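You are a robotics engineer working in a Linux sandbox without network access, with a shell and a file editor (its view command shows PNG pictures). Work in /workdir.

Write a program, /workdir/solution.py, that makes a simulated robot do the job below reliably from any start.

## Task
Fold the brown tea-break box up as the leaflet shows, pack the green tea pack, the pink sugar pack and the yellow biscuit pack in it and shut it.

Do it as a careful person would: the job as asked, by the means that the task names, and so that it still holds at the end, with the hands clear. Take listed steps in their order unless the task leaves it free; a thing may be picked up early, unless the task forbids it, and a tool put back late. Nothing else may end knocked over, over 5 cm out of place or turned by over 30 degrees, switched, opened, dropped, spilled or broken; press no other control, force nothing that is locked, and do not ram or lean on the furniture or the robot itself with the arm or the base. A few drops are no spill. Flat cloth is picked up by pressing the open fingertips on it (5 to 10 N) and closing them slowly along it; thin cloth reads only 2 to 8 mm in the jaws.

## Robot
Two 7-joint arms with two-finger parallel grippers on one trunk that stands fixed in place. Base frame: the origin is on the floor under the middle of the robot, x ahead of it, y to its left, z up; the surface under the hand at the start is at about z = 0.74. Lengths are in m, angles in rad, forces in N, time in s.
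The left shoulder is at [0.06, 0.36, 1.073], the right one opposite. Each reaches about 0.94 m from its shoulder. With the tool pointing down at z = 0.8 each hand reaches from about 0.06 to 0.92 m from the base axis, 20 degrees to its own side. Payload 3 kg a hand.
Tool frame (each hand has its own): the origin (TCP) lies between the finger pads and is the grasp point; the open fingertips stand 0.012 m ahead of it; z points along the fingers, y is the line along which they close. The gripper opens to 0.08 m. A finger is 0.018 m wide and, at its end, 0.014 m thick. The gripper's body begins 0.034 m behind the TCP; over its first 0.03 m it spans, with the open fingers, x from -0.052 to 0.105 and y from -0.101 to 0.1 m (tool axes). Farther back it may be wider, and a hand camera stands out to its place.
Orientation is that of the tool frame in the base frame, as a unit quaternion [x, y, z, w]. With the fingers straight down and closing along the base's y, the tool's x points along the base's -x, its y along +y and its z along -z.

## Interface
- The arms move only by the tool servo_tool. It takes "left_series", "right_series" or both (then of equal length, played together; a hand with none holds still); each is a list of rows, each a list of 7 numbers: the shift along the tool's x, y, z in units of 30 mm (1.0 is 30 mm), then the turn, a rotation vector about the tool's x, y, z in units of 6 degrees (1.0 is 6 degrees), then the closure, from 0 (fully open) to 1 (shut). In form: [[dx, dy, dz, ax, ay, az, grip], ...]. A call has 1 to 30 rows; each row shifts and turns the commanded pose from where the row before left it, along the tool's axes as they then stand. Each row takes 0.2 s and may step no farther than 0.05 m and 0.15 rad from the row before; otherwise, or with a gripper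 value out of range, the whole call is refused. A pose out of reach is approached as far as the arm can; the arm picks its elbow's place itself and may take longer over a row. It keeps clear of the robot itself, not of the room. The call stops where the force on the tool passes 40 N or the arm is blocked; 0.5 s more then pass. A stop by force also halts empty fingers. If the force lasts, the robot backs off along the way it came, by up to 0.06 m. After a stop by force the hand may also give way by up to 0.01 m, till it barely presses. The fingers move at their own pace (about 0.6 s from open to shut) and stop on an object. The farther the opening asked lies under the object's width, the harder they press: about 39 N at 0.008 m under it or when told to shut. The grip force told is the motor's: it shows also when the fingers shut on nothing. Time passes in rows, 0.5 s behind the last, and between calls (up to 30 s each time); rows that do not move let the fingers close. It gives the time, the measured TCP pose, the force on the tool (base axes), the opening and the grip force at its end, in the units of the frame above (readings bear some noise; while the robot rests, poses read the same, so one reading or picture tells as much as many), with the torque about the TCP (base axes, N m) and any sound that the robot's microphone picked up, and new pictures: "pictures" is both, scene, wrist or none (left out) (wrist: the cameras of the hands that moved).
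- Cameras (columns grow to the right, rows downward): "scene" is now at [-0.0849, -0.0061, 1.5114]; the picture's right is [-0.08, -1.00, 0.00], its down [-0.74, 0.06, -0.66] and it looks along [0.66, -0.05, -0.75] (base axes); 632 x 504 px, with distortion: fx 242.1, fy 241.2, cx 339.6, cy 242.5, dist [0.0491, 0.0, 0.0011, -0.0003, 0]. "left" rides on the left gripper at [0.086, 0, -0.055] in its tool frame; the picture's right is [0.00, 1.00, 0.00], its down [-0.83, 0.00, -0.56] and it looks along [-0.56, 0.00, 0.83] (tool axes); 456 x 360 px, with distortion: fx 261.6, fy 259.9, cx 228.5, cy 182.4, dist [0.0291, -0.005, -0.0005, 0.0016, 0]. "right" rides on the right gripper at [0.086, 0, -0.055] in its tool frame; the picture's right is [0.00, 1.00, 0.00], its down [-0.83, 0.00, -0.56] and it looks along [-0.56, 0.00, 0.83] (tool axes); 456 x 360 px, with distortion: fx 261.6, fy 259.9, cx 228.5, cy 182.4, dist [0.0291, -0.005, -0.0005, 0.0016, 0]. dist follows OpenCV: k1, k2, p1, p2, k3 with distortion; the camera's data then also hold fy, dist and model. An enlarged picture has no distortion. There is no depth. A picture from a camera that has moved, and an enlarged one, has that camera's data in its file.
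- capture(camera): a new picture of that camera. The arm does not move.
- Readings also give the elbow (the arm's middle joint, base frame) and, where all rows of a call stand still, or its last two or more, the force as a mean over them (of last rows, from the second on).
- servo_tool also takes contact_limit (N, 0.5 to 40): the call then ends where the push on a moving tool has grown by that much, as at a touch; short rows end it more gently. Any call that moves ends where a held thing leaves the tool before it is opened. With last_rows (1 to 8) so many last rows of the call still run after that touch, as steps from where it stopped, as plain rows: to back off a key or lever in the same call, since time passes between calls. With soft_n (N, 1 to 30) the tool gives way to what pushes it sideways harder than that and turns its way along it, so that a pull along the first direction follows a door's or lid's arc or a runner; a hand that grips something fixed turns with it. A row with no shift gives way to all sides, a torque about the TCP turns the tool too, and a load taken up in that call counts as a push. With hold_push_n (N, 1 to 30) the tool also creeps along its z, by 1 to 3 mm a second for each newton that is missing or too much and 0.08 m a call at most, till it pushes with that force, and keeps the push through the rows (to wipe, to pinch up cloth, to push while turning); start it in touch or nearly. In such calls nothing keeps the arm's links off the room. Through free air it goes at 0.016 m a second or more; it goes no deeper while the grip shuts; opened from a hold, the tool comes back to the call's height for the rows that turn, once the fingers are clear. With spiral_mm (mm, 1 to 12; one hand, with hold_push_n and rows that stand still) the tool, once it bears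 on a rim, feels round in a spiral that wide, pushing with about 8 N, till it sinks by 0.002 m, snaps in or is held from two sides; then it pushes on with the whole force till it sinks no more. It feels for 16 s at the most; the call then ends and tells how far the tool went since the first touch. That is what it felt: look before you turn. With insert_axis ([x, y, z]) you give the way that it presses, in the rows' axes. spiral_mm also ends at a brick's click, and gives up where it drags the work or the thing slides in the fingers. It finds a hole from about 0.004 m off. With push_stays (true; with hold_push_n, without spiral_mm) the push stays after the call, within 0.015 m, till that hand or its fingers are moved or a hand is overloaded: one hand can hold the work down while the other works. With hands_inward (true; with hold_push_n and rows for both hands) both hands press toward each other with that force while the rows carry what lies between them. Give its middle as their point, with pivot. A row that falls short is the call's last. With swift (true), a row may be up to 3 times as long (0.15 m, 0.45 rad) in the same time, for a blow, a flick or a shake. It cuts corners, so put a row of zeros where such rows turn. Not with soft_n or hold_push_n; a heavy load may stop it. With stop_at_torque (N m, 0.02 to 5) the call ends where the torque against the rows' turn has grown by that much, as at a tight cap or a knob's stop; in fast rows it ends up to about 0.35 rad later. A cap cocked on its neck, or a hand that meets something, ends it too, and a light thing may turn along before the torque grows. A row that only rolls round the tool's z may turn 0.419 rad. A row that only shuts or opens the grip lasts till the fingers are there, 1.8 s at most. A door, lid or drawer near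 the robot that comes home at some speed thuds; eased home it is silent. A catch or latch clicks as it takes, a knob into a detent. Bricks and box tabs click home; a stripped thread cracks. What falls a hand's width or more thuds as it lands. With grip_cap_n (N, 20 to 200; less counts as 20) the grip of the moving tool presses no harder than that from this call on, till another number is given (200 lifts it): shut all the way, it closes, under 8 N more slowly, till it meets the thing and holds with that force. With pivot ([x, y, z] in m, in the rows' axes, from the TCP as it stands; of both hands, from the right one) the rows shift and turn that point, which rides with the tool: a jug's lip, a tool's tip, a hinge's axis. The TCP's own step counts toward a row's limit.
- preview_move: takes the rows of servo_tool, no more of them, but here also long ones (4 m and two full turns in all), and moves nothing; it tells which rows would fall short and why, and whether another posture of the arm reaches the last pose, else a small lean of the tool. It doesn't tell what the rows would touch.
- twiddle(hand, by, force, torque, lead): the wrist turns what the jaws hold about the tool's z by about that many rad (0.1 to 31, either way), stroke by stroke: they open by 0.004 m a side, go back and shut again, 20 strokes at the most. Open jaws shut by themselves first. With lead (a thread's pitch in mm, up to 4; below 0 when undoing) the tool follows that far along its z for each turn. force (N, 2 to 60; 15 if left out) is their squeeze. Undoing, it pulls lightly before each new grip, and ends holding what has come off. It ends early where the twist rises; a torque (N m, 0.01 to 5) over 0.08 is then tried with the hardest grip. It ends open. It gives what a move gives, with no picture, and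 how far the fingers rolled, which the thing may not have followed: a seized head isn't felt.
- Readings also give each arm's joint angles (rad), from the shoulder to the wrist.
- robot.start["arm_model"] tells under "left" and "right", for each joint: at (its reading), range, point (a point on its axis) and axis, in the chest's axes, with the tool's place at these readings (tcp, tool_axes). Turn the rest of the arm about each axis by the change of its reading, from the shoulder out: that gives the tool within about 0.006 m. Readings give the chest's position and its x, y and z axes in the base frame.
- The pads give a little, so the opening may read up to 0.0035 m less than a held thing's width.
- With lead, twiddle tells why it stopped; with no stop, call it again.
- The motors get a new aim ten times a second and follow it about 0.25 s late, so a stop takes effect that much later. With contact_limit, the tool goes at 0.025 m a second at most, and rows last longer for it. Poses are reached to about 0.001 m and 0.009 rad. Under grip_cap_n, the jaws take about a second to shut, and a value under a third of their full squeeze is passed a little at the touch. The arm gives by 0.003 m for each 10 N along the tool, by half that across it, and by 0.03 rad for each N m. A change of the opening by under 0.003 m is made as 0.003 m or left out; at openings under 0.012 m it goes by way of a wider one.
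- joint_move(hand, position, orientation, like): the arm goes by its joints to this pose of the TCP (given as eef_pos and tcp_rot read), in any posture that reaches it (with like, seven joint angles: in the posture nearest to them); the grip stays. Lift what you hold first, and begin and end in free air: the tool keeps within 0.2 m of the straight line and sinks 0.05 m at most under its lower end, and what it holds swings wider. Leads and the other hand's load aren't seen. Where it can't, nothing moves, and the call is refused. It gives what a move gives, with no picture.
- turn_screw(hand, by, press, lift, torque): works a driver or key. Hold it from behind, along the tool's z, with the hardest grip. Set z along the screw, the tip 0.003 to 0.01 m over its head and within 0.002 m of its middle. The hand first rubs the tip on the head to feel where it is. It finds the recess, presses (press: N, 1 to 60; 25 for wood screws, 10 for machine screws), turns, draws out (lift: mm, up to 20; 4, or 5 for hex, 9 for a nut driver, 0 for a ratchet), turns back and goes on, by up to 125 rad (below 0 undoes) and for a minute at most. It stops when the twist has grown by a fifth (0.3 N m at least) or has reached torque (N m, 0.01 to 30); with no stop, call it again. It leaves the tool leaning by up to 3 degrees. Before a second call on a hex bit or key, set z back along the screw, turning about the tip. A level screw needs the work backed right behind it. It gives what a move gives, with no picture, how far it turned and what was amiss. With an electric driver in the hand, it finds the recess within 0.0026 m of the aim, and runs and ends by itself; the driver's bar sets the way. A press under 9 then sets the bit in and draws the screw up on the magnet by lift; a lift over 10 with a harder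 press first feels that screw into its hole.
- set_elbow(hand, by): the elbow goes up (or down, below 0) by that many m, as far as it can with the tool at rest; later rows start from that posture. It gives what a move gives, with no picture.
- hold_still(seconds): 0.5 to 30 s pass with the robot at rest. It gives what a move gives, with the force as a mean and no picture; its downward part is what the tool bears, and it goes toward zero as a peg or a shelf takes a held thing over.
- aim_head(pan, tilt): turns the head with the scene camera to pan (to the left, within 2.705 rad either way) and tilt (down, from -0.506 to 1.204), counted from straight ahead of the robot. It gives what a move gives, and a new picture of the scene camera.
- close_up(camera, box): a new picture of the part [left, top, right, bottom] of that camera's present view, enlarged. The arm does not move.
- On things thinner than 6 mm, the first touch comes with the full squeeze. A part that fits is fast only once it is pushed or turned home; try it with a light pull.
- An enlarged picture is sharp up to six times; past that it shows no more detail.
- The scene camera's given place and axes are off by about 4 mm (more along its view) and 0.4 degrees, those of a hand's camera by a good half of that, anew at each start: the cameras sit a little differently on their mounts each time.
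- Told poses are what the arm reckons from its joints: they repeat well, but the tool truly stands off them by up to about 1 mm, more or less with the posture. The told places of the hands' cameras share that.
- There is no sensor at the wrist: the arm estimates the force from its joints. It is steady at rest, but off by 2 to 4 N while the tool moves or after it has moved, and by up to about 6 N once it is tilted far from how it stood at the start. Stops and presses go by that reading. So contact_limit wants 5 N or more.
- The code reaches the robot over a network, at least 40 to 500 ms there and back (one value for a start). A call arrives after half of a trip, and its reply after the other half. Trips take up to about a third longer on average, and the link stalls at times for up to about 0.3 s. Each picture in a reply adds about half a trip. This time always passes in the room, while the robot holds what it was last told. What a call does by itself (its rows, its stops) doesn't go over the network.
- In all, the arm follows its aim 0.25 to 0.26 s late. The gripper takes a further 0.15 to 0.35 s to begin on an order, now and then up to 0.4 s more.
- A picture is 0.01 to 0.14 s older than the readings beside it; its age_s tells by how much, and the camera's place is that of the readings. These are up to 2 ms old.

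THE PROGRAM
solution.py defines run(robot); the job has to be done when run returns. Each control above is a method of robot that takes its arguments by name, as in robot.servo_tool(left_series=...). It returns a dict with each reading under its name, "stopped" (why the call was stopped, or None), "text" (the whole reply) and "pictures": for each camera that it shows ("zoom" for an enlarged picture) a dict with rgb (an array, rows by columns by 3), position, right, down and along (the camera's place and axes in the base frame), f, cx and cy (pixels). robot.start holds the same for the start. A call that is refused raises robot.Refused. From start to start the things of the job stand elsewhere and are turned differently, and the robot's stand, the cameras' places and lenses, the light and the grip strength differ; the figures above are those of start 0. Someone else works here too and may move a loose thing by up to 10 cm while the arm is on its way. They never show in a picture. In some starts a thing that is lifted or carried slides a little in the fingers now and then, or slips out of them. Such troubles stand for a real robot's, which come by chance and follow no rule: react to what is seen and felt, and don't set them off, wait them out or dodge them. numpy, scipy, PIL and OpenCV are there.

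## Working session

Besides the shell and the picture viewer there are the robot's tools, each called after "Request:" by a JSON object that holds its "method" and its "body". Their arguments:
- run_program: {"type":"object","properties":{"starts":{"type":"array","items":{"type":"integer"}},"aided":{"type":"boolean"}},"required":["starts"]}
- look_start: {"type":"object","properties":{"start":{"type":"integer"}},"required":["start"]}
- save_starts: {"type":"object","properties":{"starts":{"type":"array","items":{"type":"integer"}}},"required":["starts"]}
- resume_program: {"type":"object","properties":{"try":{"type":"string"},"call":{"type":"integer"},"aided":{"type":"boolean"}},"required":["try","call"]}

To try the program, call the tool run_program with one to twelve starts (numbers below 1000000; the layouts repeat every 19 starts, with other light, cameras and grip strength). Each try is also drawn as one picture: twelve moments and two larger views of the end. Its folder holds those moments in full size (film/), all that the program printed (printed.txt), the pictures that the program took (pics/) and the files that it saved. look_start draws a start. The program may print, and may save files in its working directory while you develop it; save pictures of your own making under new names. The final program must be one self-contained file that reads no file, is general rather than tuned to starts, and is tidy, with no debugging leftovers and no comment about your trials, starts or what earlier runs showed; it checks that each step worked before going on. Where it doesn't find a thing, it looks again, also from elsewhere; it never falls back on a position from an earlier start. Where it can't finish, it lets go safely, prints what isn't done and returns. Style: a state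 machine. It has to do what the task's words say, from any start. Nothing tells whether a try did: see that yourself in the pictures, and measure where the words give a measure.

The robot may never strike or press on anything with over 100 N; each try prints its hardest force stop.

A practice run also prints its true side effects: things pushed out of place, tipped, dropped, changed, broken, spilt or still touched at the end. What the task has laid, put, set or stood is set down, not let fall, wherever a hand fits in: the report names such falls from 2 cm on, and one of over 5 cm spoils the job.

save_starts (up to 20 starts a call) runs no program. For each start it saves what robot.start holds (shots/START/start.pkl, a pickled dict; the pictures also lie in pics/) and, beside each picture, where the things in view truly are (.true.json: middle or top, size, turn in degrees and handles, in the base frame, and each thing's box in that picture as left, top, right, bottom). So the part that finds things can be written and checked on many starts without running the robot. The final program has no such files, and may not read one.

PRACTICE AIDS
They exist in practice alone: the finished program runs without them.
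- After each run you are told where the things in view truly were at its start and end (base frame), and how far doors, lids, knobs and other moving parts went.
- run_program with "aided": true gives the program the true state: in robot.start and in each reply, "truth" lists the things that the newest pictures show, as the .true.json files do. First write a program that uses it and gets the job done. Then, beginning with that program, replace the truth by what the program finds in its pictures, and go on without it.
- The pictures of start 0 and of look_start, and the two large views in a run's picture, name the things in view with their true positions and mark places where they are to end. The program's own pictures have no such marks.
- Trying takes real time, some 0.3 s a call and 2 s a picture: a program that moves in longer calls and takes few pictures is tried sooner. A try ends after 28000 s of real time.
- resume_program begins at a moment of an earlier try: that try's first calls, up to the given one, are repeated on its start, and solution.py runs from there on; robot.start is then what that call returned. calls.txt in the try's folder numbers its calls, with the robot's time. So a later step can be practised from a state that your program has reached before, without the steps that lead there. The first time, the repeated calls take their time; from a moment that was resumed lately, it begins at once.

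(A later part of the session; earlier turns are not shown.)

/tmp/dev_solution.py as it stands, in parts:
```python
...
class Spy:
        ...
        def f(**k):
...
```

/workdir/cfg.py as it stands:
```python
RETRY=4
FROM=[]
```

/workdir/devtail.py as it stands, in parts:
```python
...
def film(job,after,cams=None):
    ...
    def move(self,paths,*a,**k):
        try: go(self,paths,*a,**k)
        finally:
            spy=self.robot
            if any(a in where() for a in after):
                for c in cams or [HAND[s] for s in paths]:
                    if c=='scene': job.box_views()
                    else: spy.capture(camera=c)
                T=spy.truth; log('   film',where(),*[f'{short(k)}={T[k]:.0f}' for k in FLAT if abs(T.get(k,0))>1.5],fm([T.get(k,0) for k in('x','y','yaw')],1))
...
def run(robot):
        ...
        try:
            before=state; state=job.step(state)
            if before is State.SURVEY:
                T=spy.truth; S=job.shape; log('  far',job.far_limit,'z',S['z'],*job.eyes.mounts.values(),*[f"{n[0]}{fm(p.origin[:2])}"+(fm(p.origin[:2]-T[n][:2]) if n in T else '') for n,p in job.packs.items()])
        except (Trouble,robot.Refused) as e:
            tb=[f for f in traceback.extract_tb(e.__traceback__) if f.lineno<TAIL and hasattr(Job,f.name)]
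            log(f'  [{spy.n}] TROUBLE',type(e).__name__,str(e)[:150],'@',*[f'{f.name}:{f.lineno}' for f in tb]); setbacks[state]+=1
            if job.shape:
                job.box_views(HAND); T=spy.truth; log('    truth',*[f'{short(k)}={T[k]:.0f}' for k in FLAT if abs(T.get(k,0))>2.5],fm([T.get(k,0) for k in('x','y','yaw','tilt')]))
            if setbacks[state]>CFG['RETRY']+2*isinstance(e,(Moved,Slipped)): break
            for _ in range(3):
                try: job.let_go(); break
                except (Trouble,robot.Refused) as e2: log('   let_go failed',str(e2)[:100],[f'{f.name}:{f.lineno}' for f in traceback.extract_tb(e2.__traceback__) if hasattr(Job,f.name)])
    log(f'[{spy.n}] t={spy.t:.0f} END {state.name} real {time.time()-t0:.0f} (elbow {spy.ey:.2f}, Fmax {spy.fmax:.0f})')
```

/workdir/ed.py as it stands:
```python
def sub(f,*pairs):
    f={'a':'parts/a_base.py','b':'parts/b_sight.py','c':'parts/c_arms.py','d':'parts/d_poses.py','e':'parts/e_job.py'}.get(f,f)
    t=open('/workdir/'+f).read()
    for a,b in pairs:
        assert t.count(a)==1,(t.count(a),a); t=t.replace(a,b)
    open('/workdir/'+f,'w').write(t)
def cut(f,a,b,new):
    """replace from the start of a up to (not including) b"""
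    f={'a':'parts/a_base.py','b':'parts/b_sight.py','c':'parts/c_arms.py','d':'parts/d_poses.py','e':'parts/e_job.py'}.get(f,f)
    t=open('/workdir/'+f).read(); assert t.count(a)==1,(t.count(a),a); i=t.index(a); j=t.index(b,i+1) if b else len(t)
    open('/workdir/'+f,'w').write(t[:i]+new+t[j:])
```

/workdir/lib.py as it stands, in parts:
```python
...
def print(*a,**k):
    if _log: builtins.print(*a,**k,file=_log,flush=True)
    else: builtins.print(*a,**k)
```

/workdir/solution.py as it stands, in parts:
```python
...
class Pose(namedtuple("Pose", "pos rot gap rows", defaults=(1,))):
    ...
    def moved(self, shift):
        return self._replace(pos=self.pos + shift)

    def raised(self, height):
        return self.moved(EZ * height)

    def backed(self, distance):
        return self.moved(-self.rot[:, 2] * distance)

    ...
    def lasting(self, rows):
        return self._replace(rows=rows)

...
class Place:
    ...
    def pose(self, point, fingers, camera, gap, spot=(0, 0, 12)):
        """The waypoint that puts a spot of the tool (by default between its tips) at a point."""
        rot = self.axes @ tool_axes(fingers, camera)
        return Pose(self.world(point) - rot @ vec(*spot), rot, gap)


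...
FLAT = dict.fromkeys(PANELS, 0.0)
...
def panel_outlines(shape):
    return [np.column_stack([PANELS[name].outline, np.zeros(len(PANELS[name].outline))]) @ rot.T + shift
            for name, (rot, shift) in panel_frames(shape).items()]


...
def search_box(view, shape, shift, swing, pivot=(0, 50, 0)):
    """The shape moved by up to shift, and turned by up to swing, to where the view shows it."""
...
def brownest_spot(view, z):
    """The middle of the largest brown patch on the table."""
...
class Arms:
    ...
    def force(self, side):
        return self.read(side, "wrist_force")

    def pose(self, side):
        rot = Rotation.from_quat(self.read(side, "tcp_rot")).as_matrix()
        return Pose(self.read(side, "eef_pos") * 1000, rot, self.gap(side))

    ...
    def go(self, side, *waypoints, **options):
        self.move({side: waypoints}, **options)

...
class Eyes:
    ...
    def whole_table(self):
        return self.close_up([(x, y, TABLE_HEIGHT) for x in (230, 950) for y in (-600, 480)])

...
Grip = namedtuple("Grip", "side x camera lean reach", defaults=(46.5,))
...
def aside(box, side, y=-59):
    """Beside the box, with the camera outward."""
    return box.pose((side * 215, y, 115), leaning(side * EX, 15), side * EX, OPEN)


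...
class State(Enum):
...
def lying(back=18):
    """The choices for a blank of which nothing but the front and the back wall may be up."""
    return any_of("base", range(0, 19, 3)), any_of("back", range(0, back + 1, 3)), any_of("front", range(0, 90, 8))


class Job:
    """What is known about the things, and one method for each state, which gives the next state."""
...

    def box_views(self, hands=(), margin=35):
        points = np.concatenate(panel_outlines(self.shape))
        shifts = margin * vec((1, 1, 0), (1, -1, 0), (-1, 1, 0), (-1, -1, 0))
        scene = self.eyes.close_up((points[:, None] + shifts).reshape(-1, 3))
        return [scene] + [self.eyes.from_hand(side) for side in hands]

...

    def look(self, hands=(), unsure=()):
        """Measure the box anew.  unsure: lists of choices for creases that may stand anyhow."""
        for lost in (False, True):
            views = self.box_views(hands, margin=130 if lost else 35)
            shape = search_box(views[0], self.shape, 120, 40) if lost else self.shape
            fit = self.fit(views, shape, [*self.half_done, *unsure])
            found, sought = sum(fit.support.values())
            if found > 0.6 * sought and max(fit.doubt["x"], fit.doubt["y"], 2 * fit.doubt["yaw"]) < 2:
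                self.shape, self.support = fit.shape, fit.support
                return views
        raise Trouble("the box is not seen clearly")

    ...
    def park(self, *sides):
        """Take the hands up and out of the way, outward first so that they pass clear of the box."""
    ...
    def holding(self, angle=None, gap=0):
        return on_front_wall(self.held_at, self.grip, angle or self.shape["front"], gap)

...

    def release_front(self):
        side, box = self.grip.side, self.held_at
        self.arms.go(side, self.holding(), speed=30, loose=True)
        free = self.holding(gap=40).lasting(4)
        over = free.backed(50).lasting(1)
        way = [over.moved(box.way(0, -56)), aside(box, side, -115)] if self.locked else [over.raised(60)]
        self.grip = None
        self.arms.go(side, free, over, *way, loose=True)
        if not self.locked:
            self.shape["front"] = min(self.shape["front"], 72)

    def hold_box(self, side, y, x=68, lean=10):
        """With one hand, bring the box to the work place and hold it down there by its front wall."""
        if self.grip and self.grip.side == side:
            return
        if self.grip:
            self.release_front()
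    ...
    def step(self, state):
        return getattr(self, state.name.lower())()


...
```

View /tmp/m1.png

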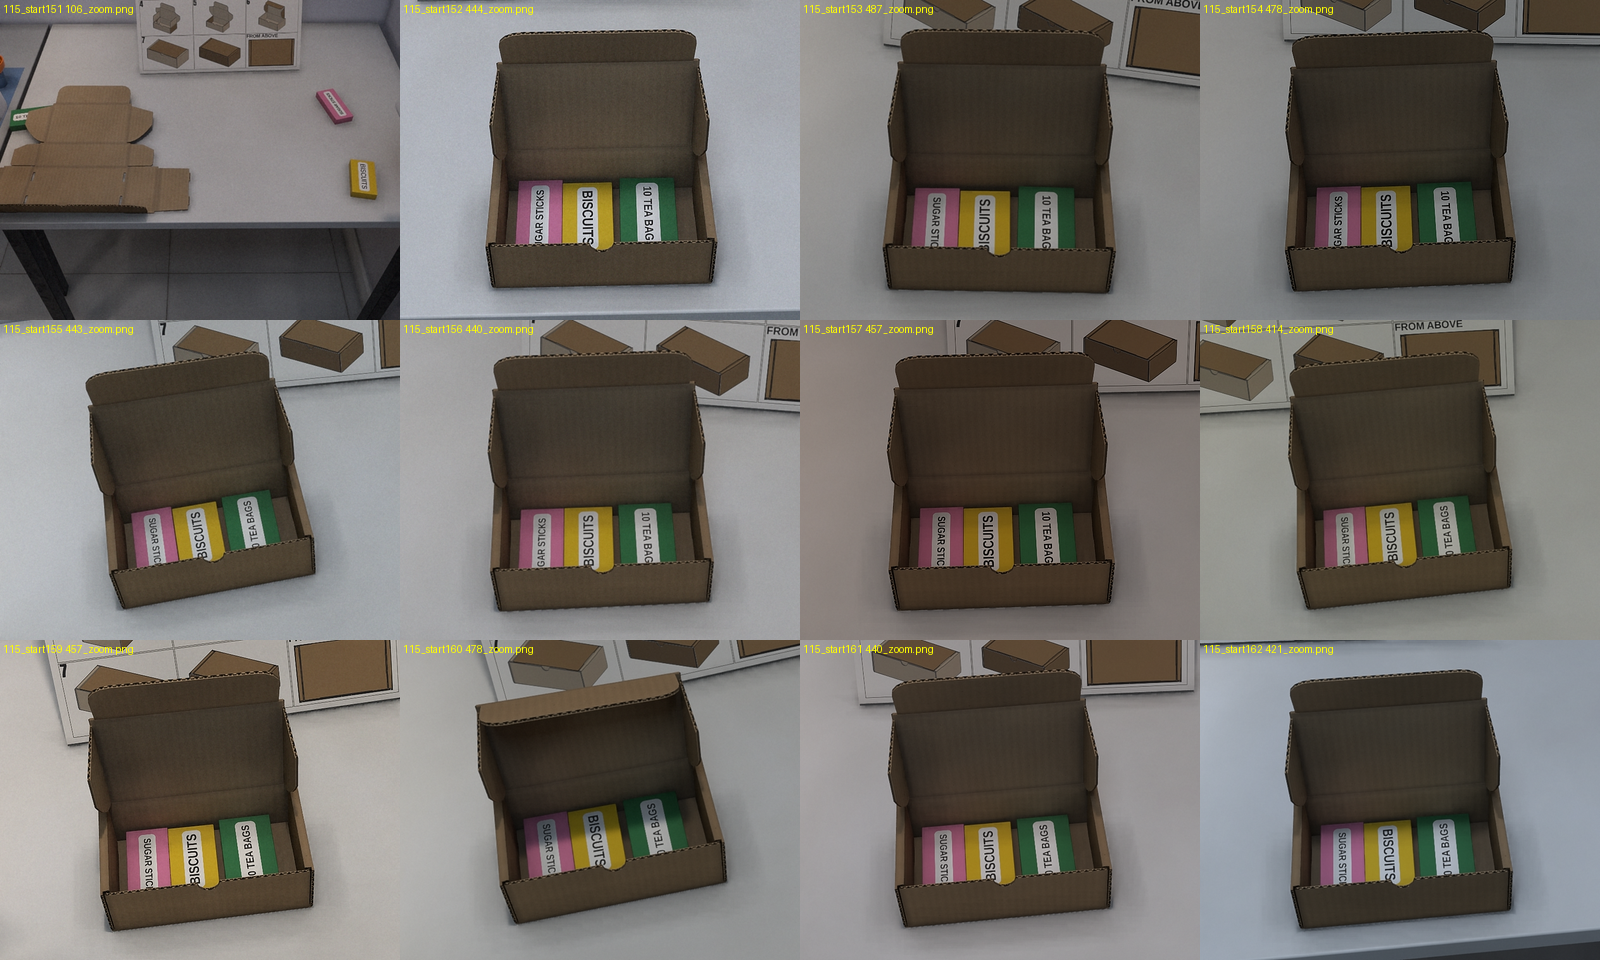

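View /tmp/m2.png

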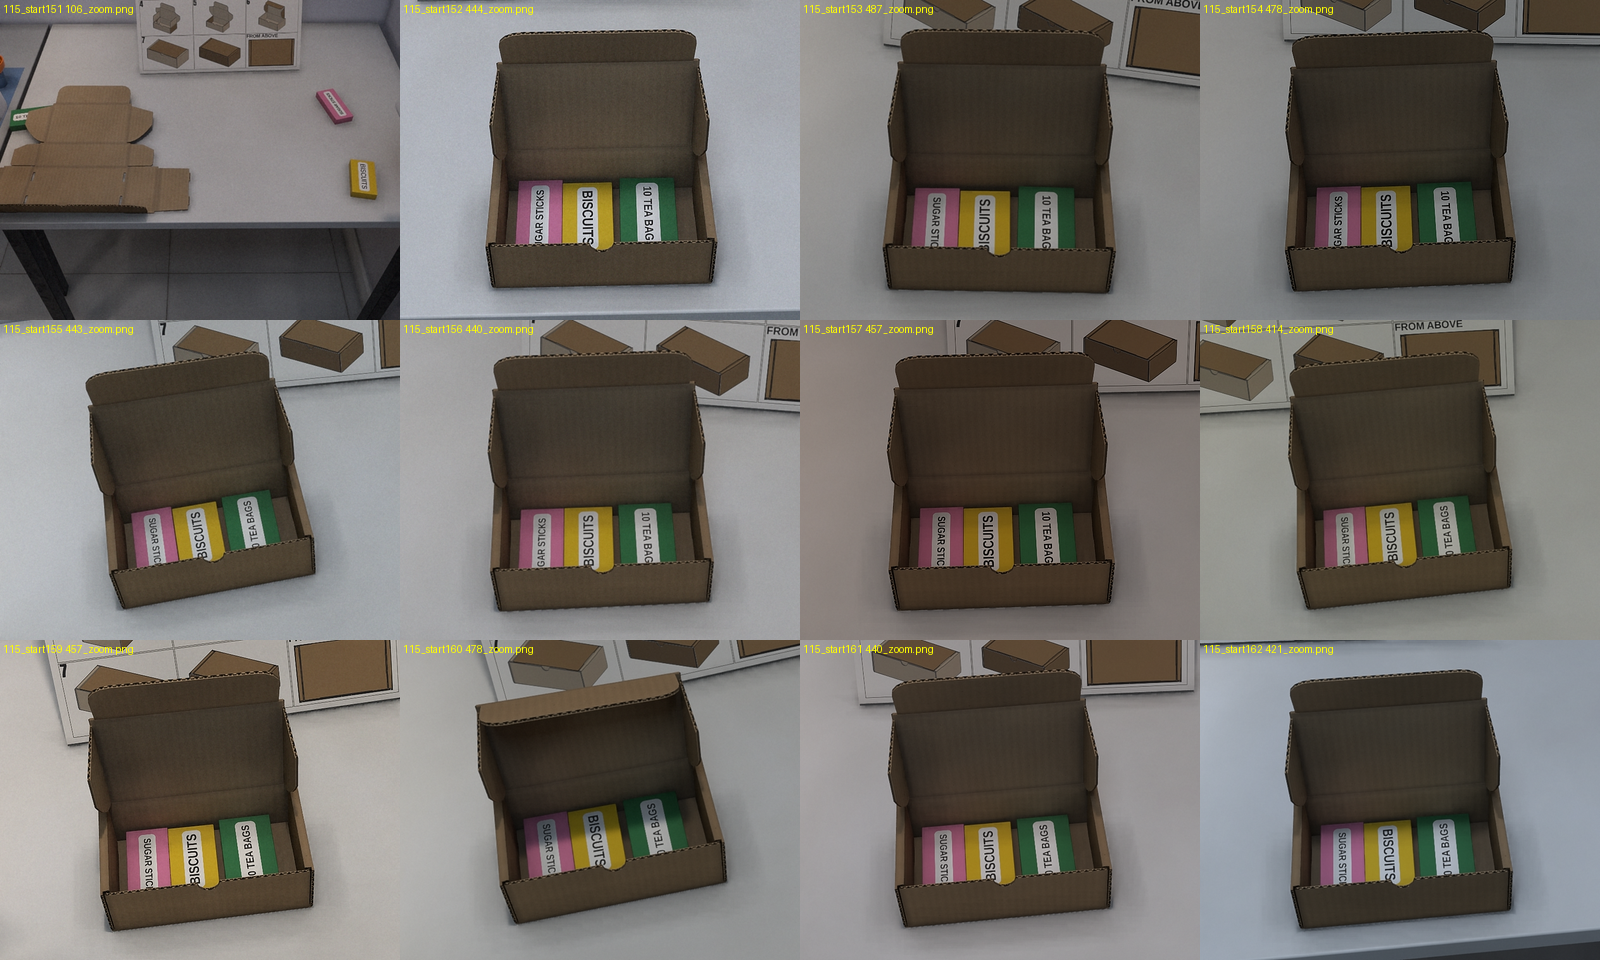

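```bash
cd /workdir && cat leaf.py; ls runs | tail -30; ls runs/115_start152 | head -30; grep -n "def on_front_wall" -A22 parts/d_poses.py; grep -n "class Pose" -A40 parts/a_base.py
```

```text
#!/usr/bin/env python3
"""leaf.py prefix...: shift of the leaflet between the survey and later zooms (top-down warp, mm)"""
import sys,json,glob,numpy as np,cv2
from PIL import Image
xs=np.arange(1150,680,-1.)/1000; ys=np.arange(300,-330,-1.)/1000
def top(f):
    c=json.load(open(f[:-4]+'.json')); im=np.array(Image.open(f).convert('L'),'f4')
    X,Y=np.meshgrid(xs,ys,indexing='ij'); P=np.stack([X,Y,0*X+.74],-1)-c['position']
    d=P@c['along']; u=P@c['right']/d*c['f']+c['cx']; v=P@c['down']/d*c['f']+c['cy']
    o=cv2.remap(im,u.astype('f4'),v.astype('f4'),cv2.INTER_LINEAR,borderValue=np.nan)
    return cv2.GaussianBlur(o,(0,0),2.5)
for pre in sys.argv[1:]:
  for d in sorted(glob.glob(f'/workdir/runs/{pre}*')):
    zs=sorted(glob.glob(d+'/pics/*_zoom.png')); A=top(zs[2]); best=[]
    for z in zs[:-16:-1]:
        B=top(z); res=[]
        for i in range(30,400,20):
            for j in range(30,560,25):
                t=B[i:i+40,j:j+45]; s=A[i-28:i+68,j-28:j+73]
                if np.isnan(t).any() or np.isnan(s).any() or t.std()<8: continue
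                r=cv2.matchTemplate(s,t,cv2.TM_CCOEFF_NORMED); k=np.unravel_index(r.argmax(),r.shape)
                far=r.copy(); far[max(k[0]-8,0):k[0]+9,max(k[1]-8,0):k[1]+9]=-1
                if r.max()>.96 and far.max()<r.max()-.12: res.append((ys[j+22]*1000,k[0]-28,k[1]-28))
        if len(res)>len(best): best=res
    R=np.array(best)
    print(d[-12:],len(R),*([f'dx {np.median(R[:,1]):.0f} (max {np.percentile(R[:,1],90):.0f}) dy {np.median(R[:,2]):.0f}'] if len(R) else []))
103_start148
103_start150
104_start141
105_start140
105_start141
106_start141
107_start141
108_start141
109_start141
110_start141
111_start140
112_start140
113_start140
114_start140
115_start151
115_start152
115_start153
115_start154
115_start155
115_start156
115_start157
115_start158
115_start159
115_start160
115_start161
115_start162
116_start151
117_start151
118_start151
119_start151
calls.txt
film
film.png
pics
printed.txt
solution.py
69:def on_front_wall(box, grip, angle, gap=0, base=0, hand=None):
70-    """The jaws round the front wall at an angle; base: how far the base is raised."""
71-    fold, tilt = turn(-EX, angle - 90), turn(-EX, (hand or angle) - 90)
72-    crease = vec(grip.x, 59 - BASE_DEPTH * cos(base), CARD / 2 + BASE_DEPTH * sin(base))
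73-    camera = grip.camera * EX
74-    return box.pose(crease + fold @ EZ * grip.reach, tilt @ leaning(camera, grip.lean), tilt @ camera,
75-                    gap, (0, 0, 0))
76-
77-
78-def behind_lid(box, side, angle, bite, under=0):
79-    """The shut fingers against the far edge of a wing, with the lid raised about the back crease."""
80-    normal, edge = unit([side * 0.34, 0.94, 0]), unit([side * 0.94, -0.34, 0])
81-    x, reach = np.interp(angle, [40, 70], [106, 120]), np.interp(angle, [40, 50, 90], [164, 162.5, 145])
82-    point = vec(side * x, 59 + reach * cos(angle) + 1.5 * sin(angle), max(1 + reach * sin(angle) - under, 2))
83-    return box.pose(point - bite * normal, leaning(edge, 22), edge, 0, (9, side * 14, 12))
84-
85-
86-def on_back(box, side, angle, reach, x=80):
87-    """The shut fingers on the outside of the back wall or lid, folded far over the base.
88-
89-    The hand tilts with the lid, which keeps the gripper's body above the tuck flap.
90-    """
91-    point = (side * x, 59 + reach * cos(angle) + 1.5 * sin(angle), 1.5 + reach * sin(angle) - 1.5 * cos(angle))
78:class Pose(namedtuple("Pose", "pos rot gap rows", defaults=(1,))):
79-    """A waypoint: the TCP, the tool's axes, the jaws' opening and the least number of rows."""
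80-
81-    def world(self, points):
82-        """Where points of the tool are."""
83-        return points @ self.rot.T + self.pos
84-
85-    def moved(self, shift):
86-        return self._replace(pos=self.pos + shift)
87-
88-    def raised(self, height):
89-        return self.moved(EZ * height)
90-
91-    def backed(self, distance):
92-        return self.moved(-self.rot[:, 2] * distance)
93-
94-    def opened(self, gap, rows=4):
95-        return self._replace(gap=gap, rows=rows)
96-
97-    def lasting(self, rows):
98-        return self._replace(rows=rows)
99-
100-    def pushing(self, force):
101-        """The waypoint sunk into the work so that the arm's give presses with this force."""
102-        return self.moved(self.rot @ (vec(0.16, 0.16, 0.3) * (self.rot.T @ force)))
103-
104-
105-class Place:
106-    """A frame that lies on the table."""
107-
108-    def __init__(self, x, y, yaw, z):
109-        self.origin, self.yaw, self.axes = vec(x, y, z), yaw, turn(EZ, yaw)
110-
111-    def world(self, points):
112-        return np.asarray(points, float) @ self.axes.T + self.origin
113-
114-    def local(self, points):
115-        return (np.asarray(points, float) - self.origin) @ self.axes
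116-
117-    def way(self, x, y, z=0.0):
118-        return self.axes @ vec(x, y, z)
```

```bash
cd /workdir && ls runs/115_start152/film; python3 - <<'E'
from PIL import Image, ImageChops
import glob
rows=[]
for s in (152,162):
    fs=sorted(glob.glob(f'runs/115_start{s}/film/*'))
    fs=[f for f in fs if f.endswith('.png') or f.endswith('.jpg')]
    a,b=Image.open(fs[0]).convert('RGB'),Image.open(fs[11]).convert('RGB')
    print(fs[0],fs[11],a.size,b.size)
    rows.append((a,b,ImageChops.difference(a,b)))
w,h=rows[0][0].size
k=500/w
M=Image.new('RGB',(1500,int(h*k)*2))
for i,r in enumerate(rows):
    for j,im in enumerate(r): M.paste(im.resize((500,int(h*k))),(500*j,int(h*k)*i))
M.save('/tmp/m.png')
E
```

```text
00_0s.png
01_41s.png
02_63s.png
03_102s.png
04_146s.png
05_208s.png
06_265s.png
07_370s.png
08_509s.png
09_666s.png
10_747s.png
11_848s.png
runs/115_start152/film/00_0s.png runs/115_start152/film/11_848s.png (640, 400) (640, 400)
runs/115_start162/film/00_0s.png runs/115_start162/film/11_815s.png (640, 400) (640, 400)
```

View /tmp/m.png

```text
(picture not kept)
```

```bash
cd /workdir && python3 - <<'E'
from ed import sub
sub('e',
('''    def look(self, hands=(), unsure=()):
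        """Measure the box anew.  unsure: lists of choices for creases that may stand anyhow."""
        for lost in (False, True):
            views = self.box_views(hands, margin=130 if lost else 35)
            shape = search_box(views[0], self.shape, 120, 40) if lost else self.shape
            fit = self.fit(views, shape, [*self.half_done, *unsure])
''','''    def sightings(self, hands):
        """Views of the box, with a rough shape: where it was, near there, and anywhere on the table."""
        yield self.box_views(self.shape, hands), self.shape
        views = self.box_views(self.shape, hands, margin=130)
        yield views, search_box(views[0], self.shape, 120, 40)
        table = self.eyes.whole_table()
        x, y = brownest_spot(table, self.table)
        shape = search_box(table, dict(self.shape, x=x - 50, y=y), 110, 60)
        yield self.box_views(shape, hands), shape

    def look(self, hands=(), unsure=()):
        """Measure the box anew.  unsure: lists of choices for creases that may stand anyhow."""
        for views, shape in self.sightings(hands):
            fit = self.fit(views, shape, [*self.half_done, *unsure])
'''),
('''    def box_views(self, hands=(), margin=35):
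        points = np.concatenate(panel_outlines(self.shape))
''','''    def box_views(self, shape, hands, margin=35):
        points = np.concatenate(panel_outlines(shape))
'''),
('''    def release_front(self):
        side, box = self.grip.side, self.held_at
        self.arms.go(side, self.holding(), speed=30, loose=True)
        free = self.holding(gap=40).lasting(4)
        over = free.backed(50).lasting(1)
        way = [over.moved(box.way(0, -56)), aside(box, side, -115)] if self.locked else [over.raised(60)]
        self.grip = None
        self.arms.go(side, free, over, *way, loose=True)
''','''    def release_front(self):
        """Let the front wall go.  A dip of the open jaws meets a push if it clings to a pad, and peels it off."""
        arms, side, box = self.arms, self.grip.side, self.held_at
        arms.go(side, self.holding(), speed=30, loose=True)
        free = self.holding(gap=40)
        over = free.backed(50)
        way = [over.moved(box.way(0, -56)), aside(box, side, -115)] if self.locked else [over.raised(60)]
        self.grip = None
        for _ in range(3):
            arms.go(side, free.lasting(5), loose=True)
            idle = arms.force(side)[2]
            arms.go(side, free.backed(-8), speed=20, loose=True)
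            if arms.force(side)[2] - idle < 7:
                break
        arms.go(side, free, over, *way, loose=True)
'''))
E
grep -n "box_views" parts/*.py devtail.py; sed -i 's/job.box_views()/job.box_views(job.shape,())/; s/job.box_views(HAND)/job.box_views(job.shape,HAND)/' devtail.py; cat build.py; sed -n 66,80p runs/115_start151/calls.txt | cut -c1-160; tail -5 runs/115_start151/calls.txt | cut -c1-160; tail -30 runs/119_start151/solution.py
```

```text
parts/e_job.py:85:    def box_views(self, shape, hands, margin=35):
parts/e_job.py:101:        yield self.box_views(self.shape, hands), self.shape
parts/e_job.py:102:        views = self.box_views(self.shape, hands, margin=130)
parts/e_job.py:107:        yield self.box_views(shape, hands), shape
devtail.py:88:                    if c=='scene': job.box_views()
devtail.py:119:                job.box_views(HAND); T=spy.truth; log('    truth',*[f'{short(k)}={T[k]:.0f}' for k in FLAT if abs(T.get(k,0))>2.5],fm([T.get(k,0) for k in('x','y','yaw','tilt')]))
#!/usr/bin/env python3
"""build.py [letters] [extra files...] -> solution.py"""
import sys, glob, os
letters=sys.argv[1] if len(sys.argv)>1 else 'abcdefgh'
src=''.join(open(f).read() for f in sorted(glob.glob('/workdir/parts/*.py')) if os.path.basename(f)[0] in letters)
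for f in sys.argv[2:]: src+='\n\n'+open(f).read()
compile(src,'solution.py','exec')
open('/workdir/solution.py','w').write(src); print(len(src.split('\n')),'lines')
66 111.6 s close_up
67 112.0 s capture
68 113.8 s servo_tool
69 116.4 s servo_tool
70 117.4 s servo_tool
71 118.9 s servo_tool
72 120.4 s servo_tool
73 121.6 s servo_tool
74 122.6 s servo_tool
75 125.4 s servo_tool
76 127.0 s servo_tool
77 129.3 s joint_move
78 129.5 s close_up
79 130.6 s close_up
80 131.7 s close_up
83 135.0 s close_up
84 136.1 s close_up
85 137.2 s close_up
86 138.3 s close_up
87 139.5 s close_up
def run(robot):
    def show(r,tag):
        c=robot.capture(camera='left')
        print(tag,r['left_eef_pos'],r['left_finger_gap'],r['left_wrist_force'],r['stopped'],[(round(t['centre'][0],4),round(t['centre'][2],4),t.get('now',t.get('tilt'))) for t in c.get('truth',[]) if t['name'] in('brown tea-break box','brown tea-break box front wall')])
    show(robot.servo_tool(left_series=[[0,0,0,0,0,0,.5]]*4+[[0,0,4/30,0,0,0,.5]]*2),'open+dip')
    for i in range(2):
        show(robot.servo_tool(left_series=[[0,0,-8/30,0,0,0,.5]]*1+[[0,0,0,0,0,0,.5]]+[[0,0,4/30,0,0,0,.5]]*2),'up+dip')
    show(robot.servo_tool(left_series=[[0,0,-1,0,0,0,.5]]*2),'up')
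```

```bash
cd /workdir && cat > /tmp/probe.py <<'E'
class W:
    def __init__(s,r):
        s.r=r; s.Refused=r.Refused; s.start={**r.start,**r.capture(camera='scene')}
    def __getattr__(s,n):
        def f(**k):
            a=getattr(s.r,n)(**k)
            if n=='servo_tool': print('  ',a['left_eef_pos'],a['left_finger_gap'],a['left_wrist_force'],a['stopped'])
            return a
        return f
def tr(robot):
    c=robot.capture(camera='scene')
    print([(t['name'][20:] or t['name'],t['centre'],t.get('yaw'),t.get('now',t.get('tilt'))) for t in c.get('truth',[]) if t['name'] in('brown tea-break box','brown tea-break box front wall','green tea pack')])
def run(robot):
    job=Job(W(robot)); tr(robot)
    if robot.start['t']<125:
        p=job.arms.pose(-1)._replace(gap=0); job.arms.aim[-1]=p
        job.holding=lambda angle=None,gap=0:p._replace(gap=gap)
        job.grip=Grip(-1,0,-1,0); job.shape=dict(FLAT,x=500,y=0,z=740,yaw=-90); job.held_at=job.box
        job.release_front(); tr(robot); job.park(); tr(robot)
    else:
        job.shape=dict(FLAT,x=480,y=0,z=740,yaw=-90,front=72); job.far_limit=880
        import time; t=time.process_time()
        job.look(unsure=lying()); print(time.process_time()-t,{k:round(float(v),1) for k,v in job.shape.items() if abs(v)>2})
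        s=State.PLACE_BLANK
        while s is State.PLACE_BLANK:
            s=job.step(s); print(s); tr(robot)
E
./build.py abcde /tmp/probe.py
```

```text
1927 lines
```

Request:
{"method": "resume_program", "body": {"try": "115_start151", "call": 74, "aided": true}}

```text
start 151: the program ran to its end; ended at 137 s after 12 calls; force stops 0; side effects: none; picture: runs/120_start151/film.png
truly, at the start (base frame, m): brown tea-break box middle [0.567, 0.023, 0.741], turned -106.0 degrees; green tea pack middle [0.753, 0.263, 0.749], turned -86.0 degrees; brown tea-break box inside top [0.571, 0.022, 0.743], turned -106.0 degrees; pink sugar pack middle [0.767, -0.322, 0.748], turned 16.0 degrees; yellow biscuit pack middle [0.54, -0.338, 0.749], turned 170.0 degrees; brown tea-break box right inner wall middle [0.512, -0.174, 0.741], turned to 0.0 degrees (shut 90.0, open 0.0); brown tea-break box right wall top middle [0.521, -0.141, 0.741], turned to 0.0 degrees (shut 90.0, open 0.0); brown tea-break box right outer wall middle [0.53, -0.107, 0.741], turned to -0.0 degrees (shut 90.0, open 0.0); brown tea-break box left front ear middle [0.515, 0.169, 0.741], turned to -0.0 degrees (shut 90.0, open 0.0); brown tea-break box right back ear middle [0.619, -0.123, 0.741], turned to 0.0 degrees (shut 90.0, open 0.0); brown tea-break box right front ear middle [0.447, -0.074, 0.741], turned to -0.0 degrees (shut 90.0, open 0.0); brown tea-break box left wall top middle [0.613, 0.187, 0.741], turned to 0.0 degrees (shut 90.0, open 0.0); brown tea-break box left outer wall middle [0.603, 0.153, 0.741], turned to -0.0 degrees (shut 90.0, open 0.0); brown tea-break box left inner wall middle [0.622, 0.22, 0.741], turned to 0.0 degrees (shut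 90.0, open 0.0); brown tea-break box right lid wing middle [0.709, -0.137, 0.741], turned to 0.0 degrees (shut 90.0, open 0.0); brown tea-break box front wall middle [0.48, 0.047, 0.741], turned to 0.0 degrees (shut 90.0, open 0.0)
truly, at the end (base frame, m): brown tea-break box middle [0.549, 0.0, 0.749], turned -90.0 degrees; green tea pack middle [0.753, 0.263, 0.749], turned -86.0 degrees; brown tea-break box inside top [0.553, 0.0, 0.75], turned -90.0 degrees; pink sugar pack middle [0.767, -0.322, 0.748], turned 16.0 degrees; yellow biscuit pack middle [0.54, -0.338, 0.749], turned 170.0 degrees; brown tea-break box right inner wall middle [0.548, -0.204, 0.749], turned to -0.0 degrees (shut 90.0, open 0.0); brown tea-break box left inner wall middle [0.55, 0.204, 0.749], turned to -0.0 degrees (shut 90.0, open 0.0); brown tea-break box left front ear middle [0.484, 0.127, 0.785], turned to 0.0 degrees (shut 90.0, open 0.0); brown tea-break box right front ear middle [0.483, -0.126, 0.785], turned to 0.0 degrees (shut 90.0, open 0.0); brown tea-break box left wall top middle [0.549, 0.17, 0.749], turned to -0.0 degrees (shut 90.0, open 0.0); brown tea-break box right wall top middle [0.548, -0.17, 0.749], turned to -0.0 degrees (shut 90.0, open 0.0); brown tea-break box left outer wall middle [0.549, 0.135, 0.749], turned to 0.2 degrees (shut 90.0, open 0.0); brown tea-break box right outer wall middle [0.548, -0.135, 0.749], turned to 0.1 degrees (shut 90.0, open 0.0); brown tea-break box right back ear middle [0.637, -0.126, 0.742], turned to 0.1 degrees (shut 90.0, open 0.0); brown tea-break box left back ear middle [0.638, 0.126, 0.742], turned to 0.1 degrees (shut 90.0, open 0.0); brown tea-break box front wall middle [0.483, 0.001, 0.786], turned to 69.8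 degrees (shut 90.0, open 0.0)
truly, parts that move: brown tea-break box right inner wall turns from 90 (shut) to 0 (open) degrees: 0 at the start, 0 to 0 on the way, -0 at the end; brown tea-break box right wall top turns from 90 (shut) to 0 (open) degrees: 0 at the start, 0 to 0 on the way, -0 at the end; brown tea-break box right outer wall turns from 90 (shut) to 0 (open) degrees: -0 at the start, -0 to 0.2 on the way, 0.1 at the end; brown tea-break box left front ear turns from 90 (shut) to 0 (open) degrees: -0 at the start, -0 to -0 on the way, 0 at the end; brown tea-break box right back ear turns from 90 (shut) to 0 (open) degrees: 0 at the start, 0 to 0.1 on the way, 0.1 at the end; brown tea-break box right front ear turns from 90 (shut) to 0 (open) degrees: -0 at the start, -0 to -0 on the way, 0 at the end; brown tea-break box left wall top turns from 90 (shut) to 0 (open) degrees: 0 at the start, 0 to 0 on the way, -0 at the end; brown tea-break box left outer wall turns from 90 (shut) to 0 (open) degrees: -0 at the start, -0 to 0.4 on the way, 0.2 at the end
[('brown tea-break box', [0.529, 0.0, 0.742], -90.0, 0), ('front wall', [0.47, 0.001, 0.773], None, 90.2)]
   [0.4703, 0.0453, 0.7879] 0.0024 [-0.7, -0.9, 0.4] None
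   [0.4703, 0.0452, 0.7884] 0.0403 [-0.6, -0.8, 0.6] None
   [0.4734, 0.0452, 0.7871] 0.0403 [-0.3, 2.0, 15.8] None
   [0.4705, 0.0451, 0.7873] 0.0403 [-0.3, 0.0, -0.4] None
   [0.4706, 0.0455, 0.7803] 0.0403 [-0.1, -0.7, 1.1] None
   [0.4716, 0.0455, 0.8984] 0.0403 [-0.7, -1.1, -0.3] None
[('brown tea-break box', [0.549, 0.0, 0.749], -90.0, 7), ('green tea pack', [0.753, 0.263, 0.749], -86.0, 0), ('front wall', [0.483, 0.001, 0.786], None, 69.8)]
   [0.4721, 0.2195, 0.8987] 0.0403 [-0.3, -1.6, -0.3] None
[('brown tea-break box', [0.549, 0.0, 0.749], -90.0, 7), ('green tea pack', [0.753, 0.263, 0.749], -86.0, 0), ('front wall', [0.483, 0.001, 0.786], None, 69.8)]
```

Request:
{"method": "resume_program", "body": {"try": "115_start151", "call": 77, "aided": true}}

```text
start 151: the program ran to its end; ended at 165 s after 26 calls; force stops 0; side effects: none; picture: runs/121_start151/film.png
truly, at the start (base frame, m): brown tea-break box middle [0.567, 0.023, 0.741], turned -106.0 degrees; green tea pack middle [0.753, 0.263, 0.749], turned -86.0 degrees; brown tea-break box inside top [0.571, 0.022, 0.743], turned -106.0 degrees; pink sugar pack middle [0.767, -0.322, 0.748], turned 16.0 degrees; yellow biscuit pack middle [0.54, -0.338, 0.749], turned 170.0 degrees; brown tea-break box right inner wall middle [0.512, -0.174, 0.741], turned to 0.0 degrees (shut 90.0, open 0.0); brown tea-break box right wall top middle [0.521, -0.141, 0.741], turned to 0.0 degrees (shut 90.0, open 0.0); brown tea-break box right outer wall middle [0.53, -0.107, 0.741], turned to -0.0 degrees (shut 90.0, open 0.0); brown tea-break box left front ear middle [0.515, 0.169, 0.741], turned to -0.0 degrees (shut 90.0, open 0.0); brown tea-break box right back ear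 middle [0.619, -0.123, 0.741], turned to 0.0 degrees (shut 90.0, open 0.0); brown tea-break box right front ear middle [0.447, -0.074, 0.741], turned to -0.0 degrees (shut 90.0, open 0.0); brown tea-break box left wall top middle [0.613, 0.187, 0.741], turned to 0.0 degrees (shut 90.0, open 0.0); brown tea-break box left outer wall middle [0.603, 0.153, 0.741], turned to -0.0 degrees (shut 90.0, open 0.0); brown tea-break box left inner wall middle [0.622, 0.22, 0.741], turned to 0.0 degrees (shut 90.0, open 0.0); brown tea-break box right lid wing middle [0.709, -0.137, 0.741], turned to 0.0 degrees (shut 90.0, open 0.0); brown tea-break box front wall middle [0.48, 0.047, 0.741], turned to 0.0 degrees (shut 90.0, open 0.0)
truly, at the end (base frame, m): brown tea-break box middle [0.531, 0.005, 0.749], turned -90.0 degrees; green tea pack middle [0.729, 0.396, 0.749], turned -79.0 degrees; brown tea-break box inside top [0.535, 0.005, 0.75], turned -90.0 degrees; pink sugar pack middle [0.767, -0.322, 0.748], turned 16.0 degrees; yellow biscuit pack middle [0.54, -0.338, 0.749], turned 170.0 degrees; brown tea-break box left inner wall middle [0.531, 0.209, 0.749], turned to -0.4 degrees (shut 90.0, open 0.0); brown tea-break box right inner wall middle [0.532, -0.199, 0.75], turned to 0.8 degrees (shut 90.0, open 0.0); brown tea-break box left front ear middle [0.466, 0.131, 0.786], turned to -0.1 degrees (shut 90.0, open 0.0); brown tea-break box left wall top middle [0.531, 0.175, 0.75], turned to -0.3 degrees (shut 90.0, open 0.0); brown tea-break box right wall top middle [0.531, -0.165, 0.75], turned to 0.8 degrees (shut 90.0, open 0.0); brown tea-break box right front ear middle [0.466, -0.121, 0.786], turned to -0.1 degrees (shut 90.0, open 0.0); brown tea-break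 box left outer wall middle [0.531, 0.14, 0.749], turned to 0.4 degrees (shut 90.0, open 0.0); brown tea-break box right outer wall middle [0.531, -0.13, 0.749], turned to 0.2 degrees (shut 90.0, open 0.0); brown tea-break box left back ear middle [0.62, 0.132, 0.742], turned to -0.1 degrees (shut 90.0, open 0.0); brown tea-break box right back ear middle [0.62, -0.121, 0.742], turned to 1.1 degrees (shut 90.0, open 0.0); brown tea-break box front wall middle [0.466, 0.005, 0.787], turned to 69.7 degrees (shut 90.0, open 0.0)
truly, parts that move: brown tea-break box right inner wall turns from 90 (shut) to 0 (open) degrees: 0 at the start, 0 to 0.8 on the way, 0.8 at the end; brown tea-break box right wall top turns from 90 (shut) to 0 (open) degrees: 0 at the start, 0 to 0.8 on the way, 0.8 at the end; brown tea-break box right outer wall turns from 90 (shut) to 0 (open) degrees: -0 at the start, -0 to 0.5 on the way, 0.2 at the end; brown tea-break box left front ear turns from 90 (shut) to 0 (open) degrees: -0 at the start, -0.1 to -0 on the way, -0.1 at the end; brown tea-break box right back ear turns from 90 (shut) to 0 (open) degrees: 0 at the start, 0 to 1.1 on the way, 1.1 at the end; brown tea-break box right front ear turns from 90 (shut) to 0 (open) degrees: -0 at the start, -0.1 to -0 on the way, -0.1 at the end; brown tea-break box left wall top turns from 90 (shut) to 0 (open) degrees: 0 at the start, -0.6 to 0 on the way, -0.3 at the end; brown tea-break box left outer wall turns from 90 (shut) to 0 (open) degrees: -0 at the start, -0 to 0.4 on the way, 0.4 at the end
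[('brown tea-break box', [0.523, 0.26, 0.742], -91.0, 0), ('green tea pack', [0.729, 0.396, 0.749], -79.0, 0), ('front wall', [0.452, 0.261, 0.77], None, 67.1)]
2.229167361 {'front': 66.7, 'back': 9.6, 'x': 527.7, 'y': 256.1, 'z': 740.0, 'yaw': -90.7}
   [0.4505, 0.3019, 0.8343] 0.0504 [-1.0, -0.7, 0.5] None
   [0.4448, 0.3011, 0.7841] 0.0504 [-0.2, -2.4, 0.4] None
   [0.4451, 0.3014, 0.786] 0.0028 [-0.8, -0.3, 6.9] None
   [0.4444, 0.3014, 0.7914] 0.0028 [-0.3, -1.5, 0.1] None
   [0.4445, 0.3017, 0.7858] 0.0028 [-1.0, -0.2, 1.2] stopped in row 4 (left hand): the force on the tool changed by as much as was asked; the commanded pose now lies on the row's line, as far along as the tool got
   [0.4713, 0.0452, 0.786] 0.0028 [0.1, -0.1, 1.2] None
   [0.4708, 0.0446, 0.7861] 0.0028 [0.1, -1.1, 1.1] stopped in row 2 (left hand): the force on the tool changed by as much as was asked; the commanded pose now lies on the row's line, as far along as the tool got
   [0.4711, 0.0454, 0.7862] 0.0028 [-0.2, -0.9, 0.7] None
   [0.4712, 0.0454, 0.7862] 0.0395 [-0.6, -0.8, 0.1] None
   [0.4715, 0.0453, 0.7777] 0.0395 [-0.8, -1.2, 0.7] None
   [0.4713, 0.0455, 0.8953] 0.0395 [-0.6, -1.5, -0.1] None
   [0.4708, 0.2189, 0.8961] 0.0395 [-0.2, -1.4, 0.4] None
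State.PLACE_BLANK
[('brown tea-break box', [0.531, 0.005, 0.749], -90.0, 7), ('green tea pack', [0.729, 0.396, 0.749], -79.0, 0), ('front wall', [0.466, 0.005, 0.787], None, 69.7)]
State.BACK_WALL
[('brown tea-break box', [0.531, 0.005, 0.749], -90.0, 7), ('green tea pack', [0.729, 0.396, 0.749], -79.0, 0), ('front wall', [0.466, 0.005, 0.787], None, 69.7)]
```

```bash
cd /workdir && ./build.py abcde; for d in runs/099_* runs/103_* runs/115_*; do if [ $(wc -l < $d/printed.txt) -gt 1 ]; then echo "== $d"; cut -c1-170 $d/printed.txt | grep -v "folded, packed and shut"; fi; done
```

```text
1899 lines
== runs/099_start127
Trying to fold the lid's wings and tuck flap: stopped in row 11 (right hand): the held thing left the tool; the commanded pose is now the measured one.
== runs/099_start128
Trying to shut the lid: the lid does not stay shut.
== runs/099_start129
Trying to fold the back wall up: stopped in row 6 (right hand): the force on the tool passed its limit at 40 N (the readings are from after the stop); the commanded pose 
== runs/099_start130
Trying to fold the front wall up: stopped in row 2 (left hand): the force on the tool passed its limit at 40 N (the readings are from after the stop); the commanded pose 
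== runs/099_start131
Trying to lay the three packs in the box: the yellow pack slipped out of the fingers.
== runs/099_start133
Trying to lay the three packs in the box: the green pack was moved.
== runs/099_start135
Trying to fold the lid's wings and tuck flap: stopped in row 11 (left hand): the held thing left the tool; the commanded pose is now the measured one.
Trying to shut the lid: the lid does not stay shut.
== runs/099_start137
Trying to roll the side walls over the ears till they click: stopped in row 8 (right hand): the force on the tool passed its limit at 40 N (the readings are from after th
== runs/103_start138
Trying to lay the three packs in the box: the yellow pack slipped out of the fingers.
== runs/103_start140
Trying to fold the back wall up: stopped in row 2 (left hand): the force on the tool passed its limit at 40 N (the readings are from after the stop); the commanded pose i
Trying to fold the four ears in: an ear at the left does not stay in.
Trying to fold the lid's wings and tuck flap: stopped in row 5 (left hand): the force on the tool passed its limit at 40 N (the readings are from after the stop); the com
Trying to shut the lid: the lid does not stay shut.
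== runs/103_start141
Trying to lay the three packs in the box: the fingers came down on the yellow pack.
Trying to lay the three packs in the box: stopped in row 9 (right hand): the force on the tool passed its limit at 40 N (the readings are from after the stop); the comman
Trying to lay the three packs in the box: stopped in row 9 (right hand): the force on the tool passed its limit at 40 N (the readings are from after the stop); the comman
Trying to lay the three packs in the box: stopped in row 9 (right hand): the force on the tool passed its limit at 40 N (the readings are from after the stop); the comman
Trying to lay the three packs in the box: stopped in row 9 (right hand): the force on the tool passed its limit at 40 N (the readings are from after the stop); the comman
Not done: lay the three packs in the box; fold the lid's wings and tuck flap; shut the lid
== runs/103_start143
Trying to fold the lid's wings and tuck flap: stopped in row 10 (right hand): the held thing left the tool; the commanded pose is now the measured one.
== runs/103_start145
Trying to lay the three packs in the box: the pink pack slipped out of the fingers.
== runs/115_start151
Trying to turn the blank square: the box is not seen clearly.
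Trying to turn the blank square: the box is not seen clearly.
Trying to turn the blank square: the box is not seen clearly.
Trying to turn the blank square: the box is not seen clearly.
Trying to turn the blank square: the box is not seen clearly.
Not done: turn the blank square; fold the back wall up; fold the four ears in; roll the side walls over the ears till they click; lay the three packs in the box; fold the
== runs/115_start153
Trying to make room for folding: the fingers came down on the yellow pack.
Trying to lay the three packs in the box: the green pack slipped out of the fingers.
== runs/115_start154
Trying to lay the three packs in the box: the green pack slipped out of the fingers.
== runs/115_start157
Trying to lay the three packs in the box: the pink pack was moved.
== runs/115_start160
Trying to shut the lid: stopped in row 3 (right hand): the held thing left the tool; the commanded pose is now the measured one.
```

```bash
cd /workdir && tail -62 runs/115_start160/calls.txt | tr '\n' ';' | cut -c1-2000; echo; ls runs/115_start160/pics | grep -c png; echo; tail -36 runs/115_start159/calls.txt | tr '\n' ';'
```

```text
391 763.6 s servo_tool;392 767.5 s servo_tool;393 768.7 s servo_tool;394 771.1 s joint_move;395 773.6 s joint_move;396 773.8 s close_up;397 777.0 s servo_tool;398 777.3 s close_up;399 777.7 s capture;400 779.0 s servo_tool;401 780.2 s servo_tool;402 781.8 s servo_tool;403 782.8 s servo_tool;404 787.2 s servo_tool;405 790.5 s servo_tool;406 795.3 s hold_still;407 798.5 s servo_tool;408 800.8 s servo_tool;409 805.9 s servo_tool;410 807.8 s servo_tool;411 810.3 s servo_tool;412 812.1 s servo_tool;413 814.6 s joint_move;414 816.0 s servo_tool;415 817.2 s servo_tool;416 818.8 s servo_tool;417 821.0 s joint_move;418 824.4 s servo_tool;419 824.7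 s close_up;420 825.1 s capture;421 825.6 s capture;422 831.3 s servo_tool;423 833.6 s joint_move;424 836.1 s joint_move;425 836.4 s close_up;426 839.6 s servo_tool;427 840.0 s close_up;428 840.4 s capture;429 841.9 s servo_tool;430 843.0 s servo_tool;431 844.6 s servo_tool;432 848.3 s servo_tool;433 852.5 s servo_tool;434 853.9 s servo_tool;435 855.9 s servo_tool;436 859.7 s servo_tool;437 861.3 s servo_tool;438 864.1 s servo_tool;439 866.0 s servo_tool;440 874.8 s hold_still;441 876.4 s servo_tool;442 877.6 s servo_tool;443 880.2 s servo_tool;444 882.1 s joint_move;445 885.4 s joint_move;446 888.9 s servo_tool;447 889.2 s close_up;448 889.7 s capture;449 890.1 s capture;450 896.8 s servo_tool;451 899.1 s joint_move;452 901.6 s joint_move;

106

402 706.9 s servo_tool;403 710.8 s servo_tool;404 712.0 s servo_tool;405 714.1 s joint_move;406 716.4 s joint_move;407 716.5 s close_up;408 719.8 s servo_tool;409 719.9 s close_up;410 720.1 s capture;411 721.2 s servo_tool;412 722.3 s servo_tool;413 723.7 s servo_tool;414 728.0 s servo_tool;415 731.0 s servo_tool;416 735.6 s hold_still;417 738.6 s servo_tool;418 740.7 s servo_tool;419 744.7 s servo_tool;420 745.9 s servo_tool;421 747.9 s servo_tool;422 751.5 s servo_tool;423 755.1 s servo_tool;424 756.4 s servo_tool;425 765.0 s hold_still;426 766.4 s servo_tool;427 767.4 s servo_tool;428 769.1 s servo_tool;429 770.4 s joint_move;430 772.7 s joint_move;431 776.1 s servo_tool;432 776.2 s close_up;433 776.4 s capture;434 776.6 s capture;435 782.7 s servo_tool;436 784.9 s joint_move;437 787.2 s joint_move;
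```

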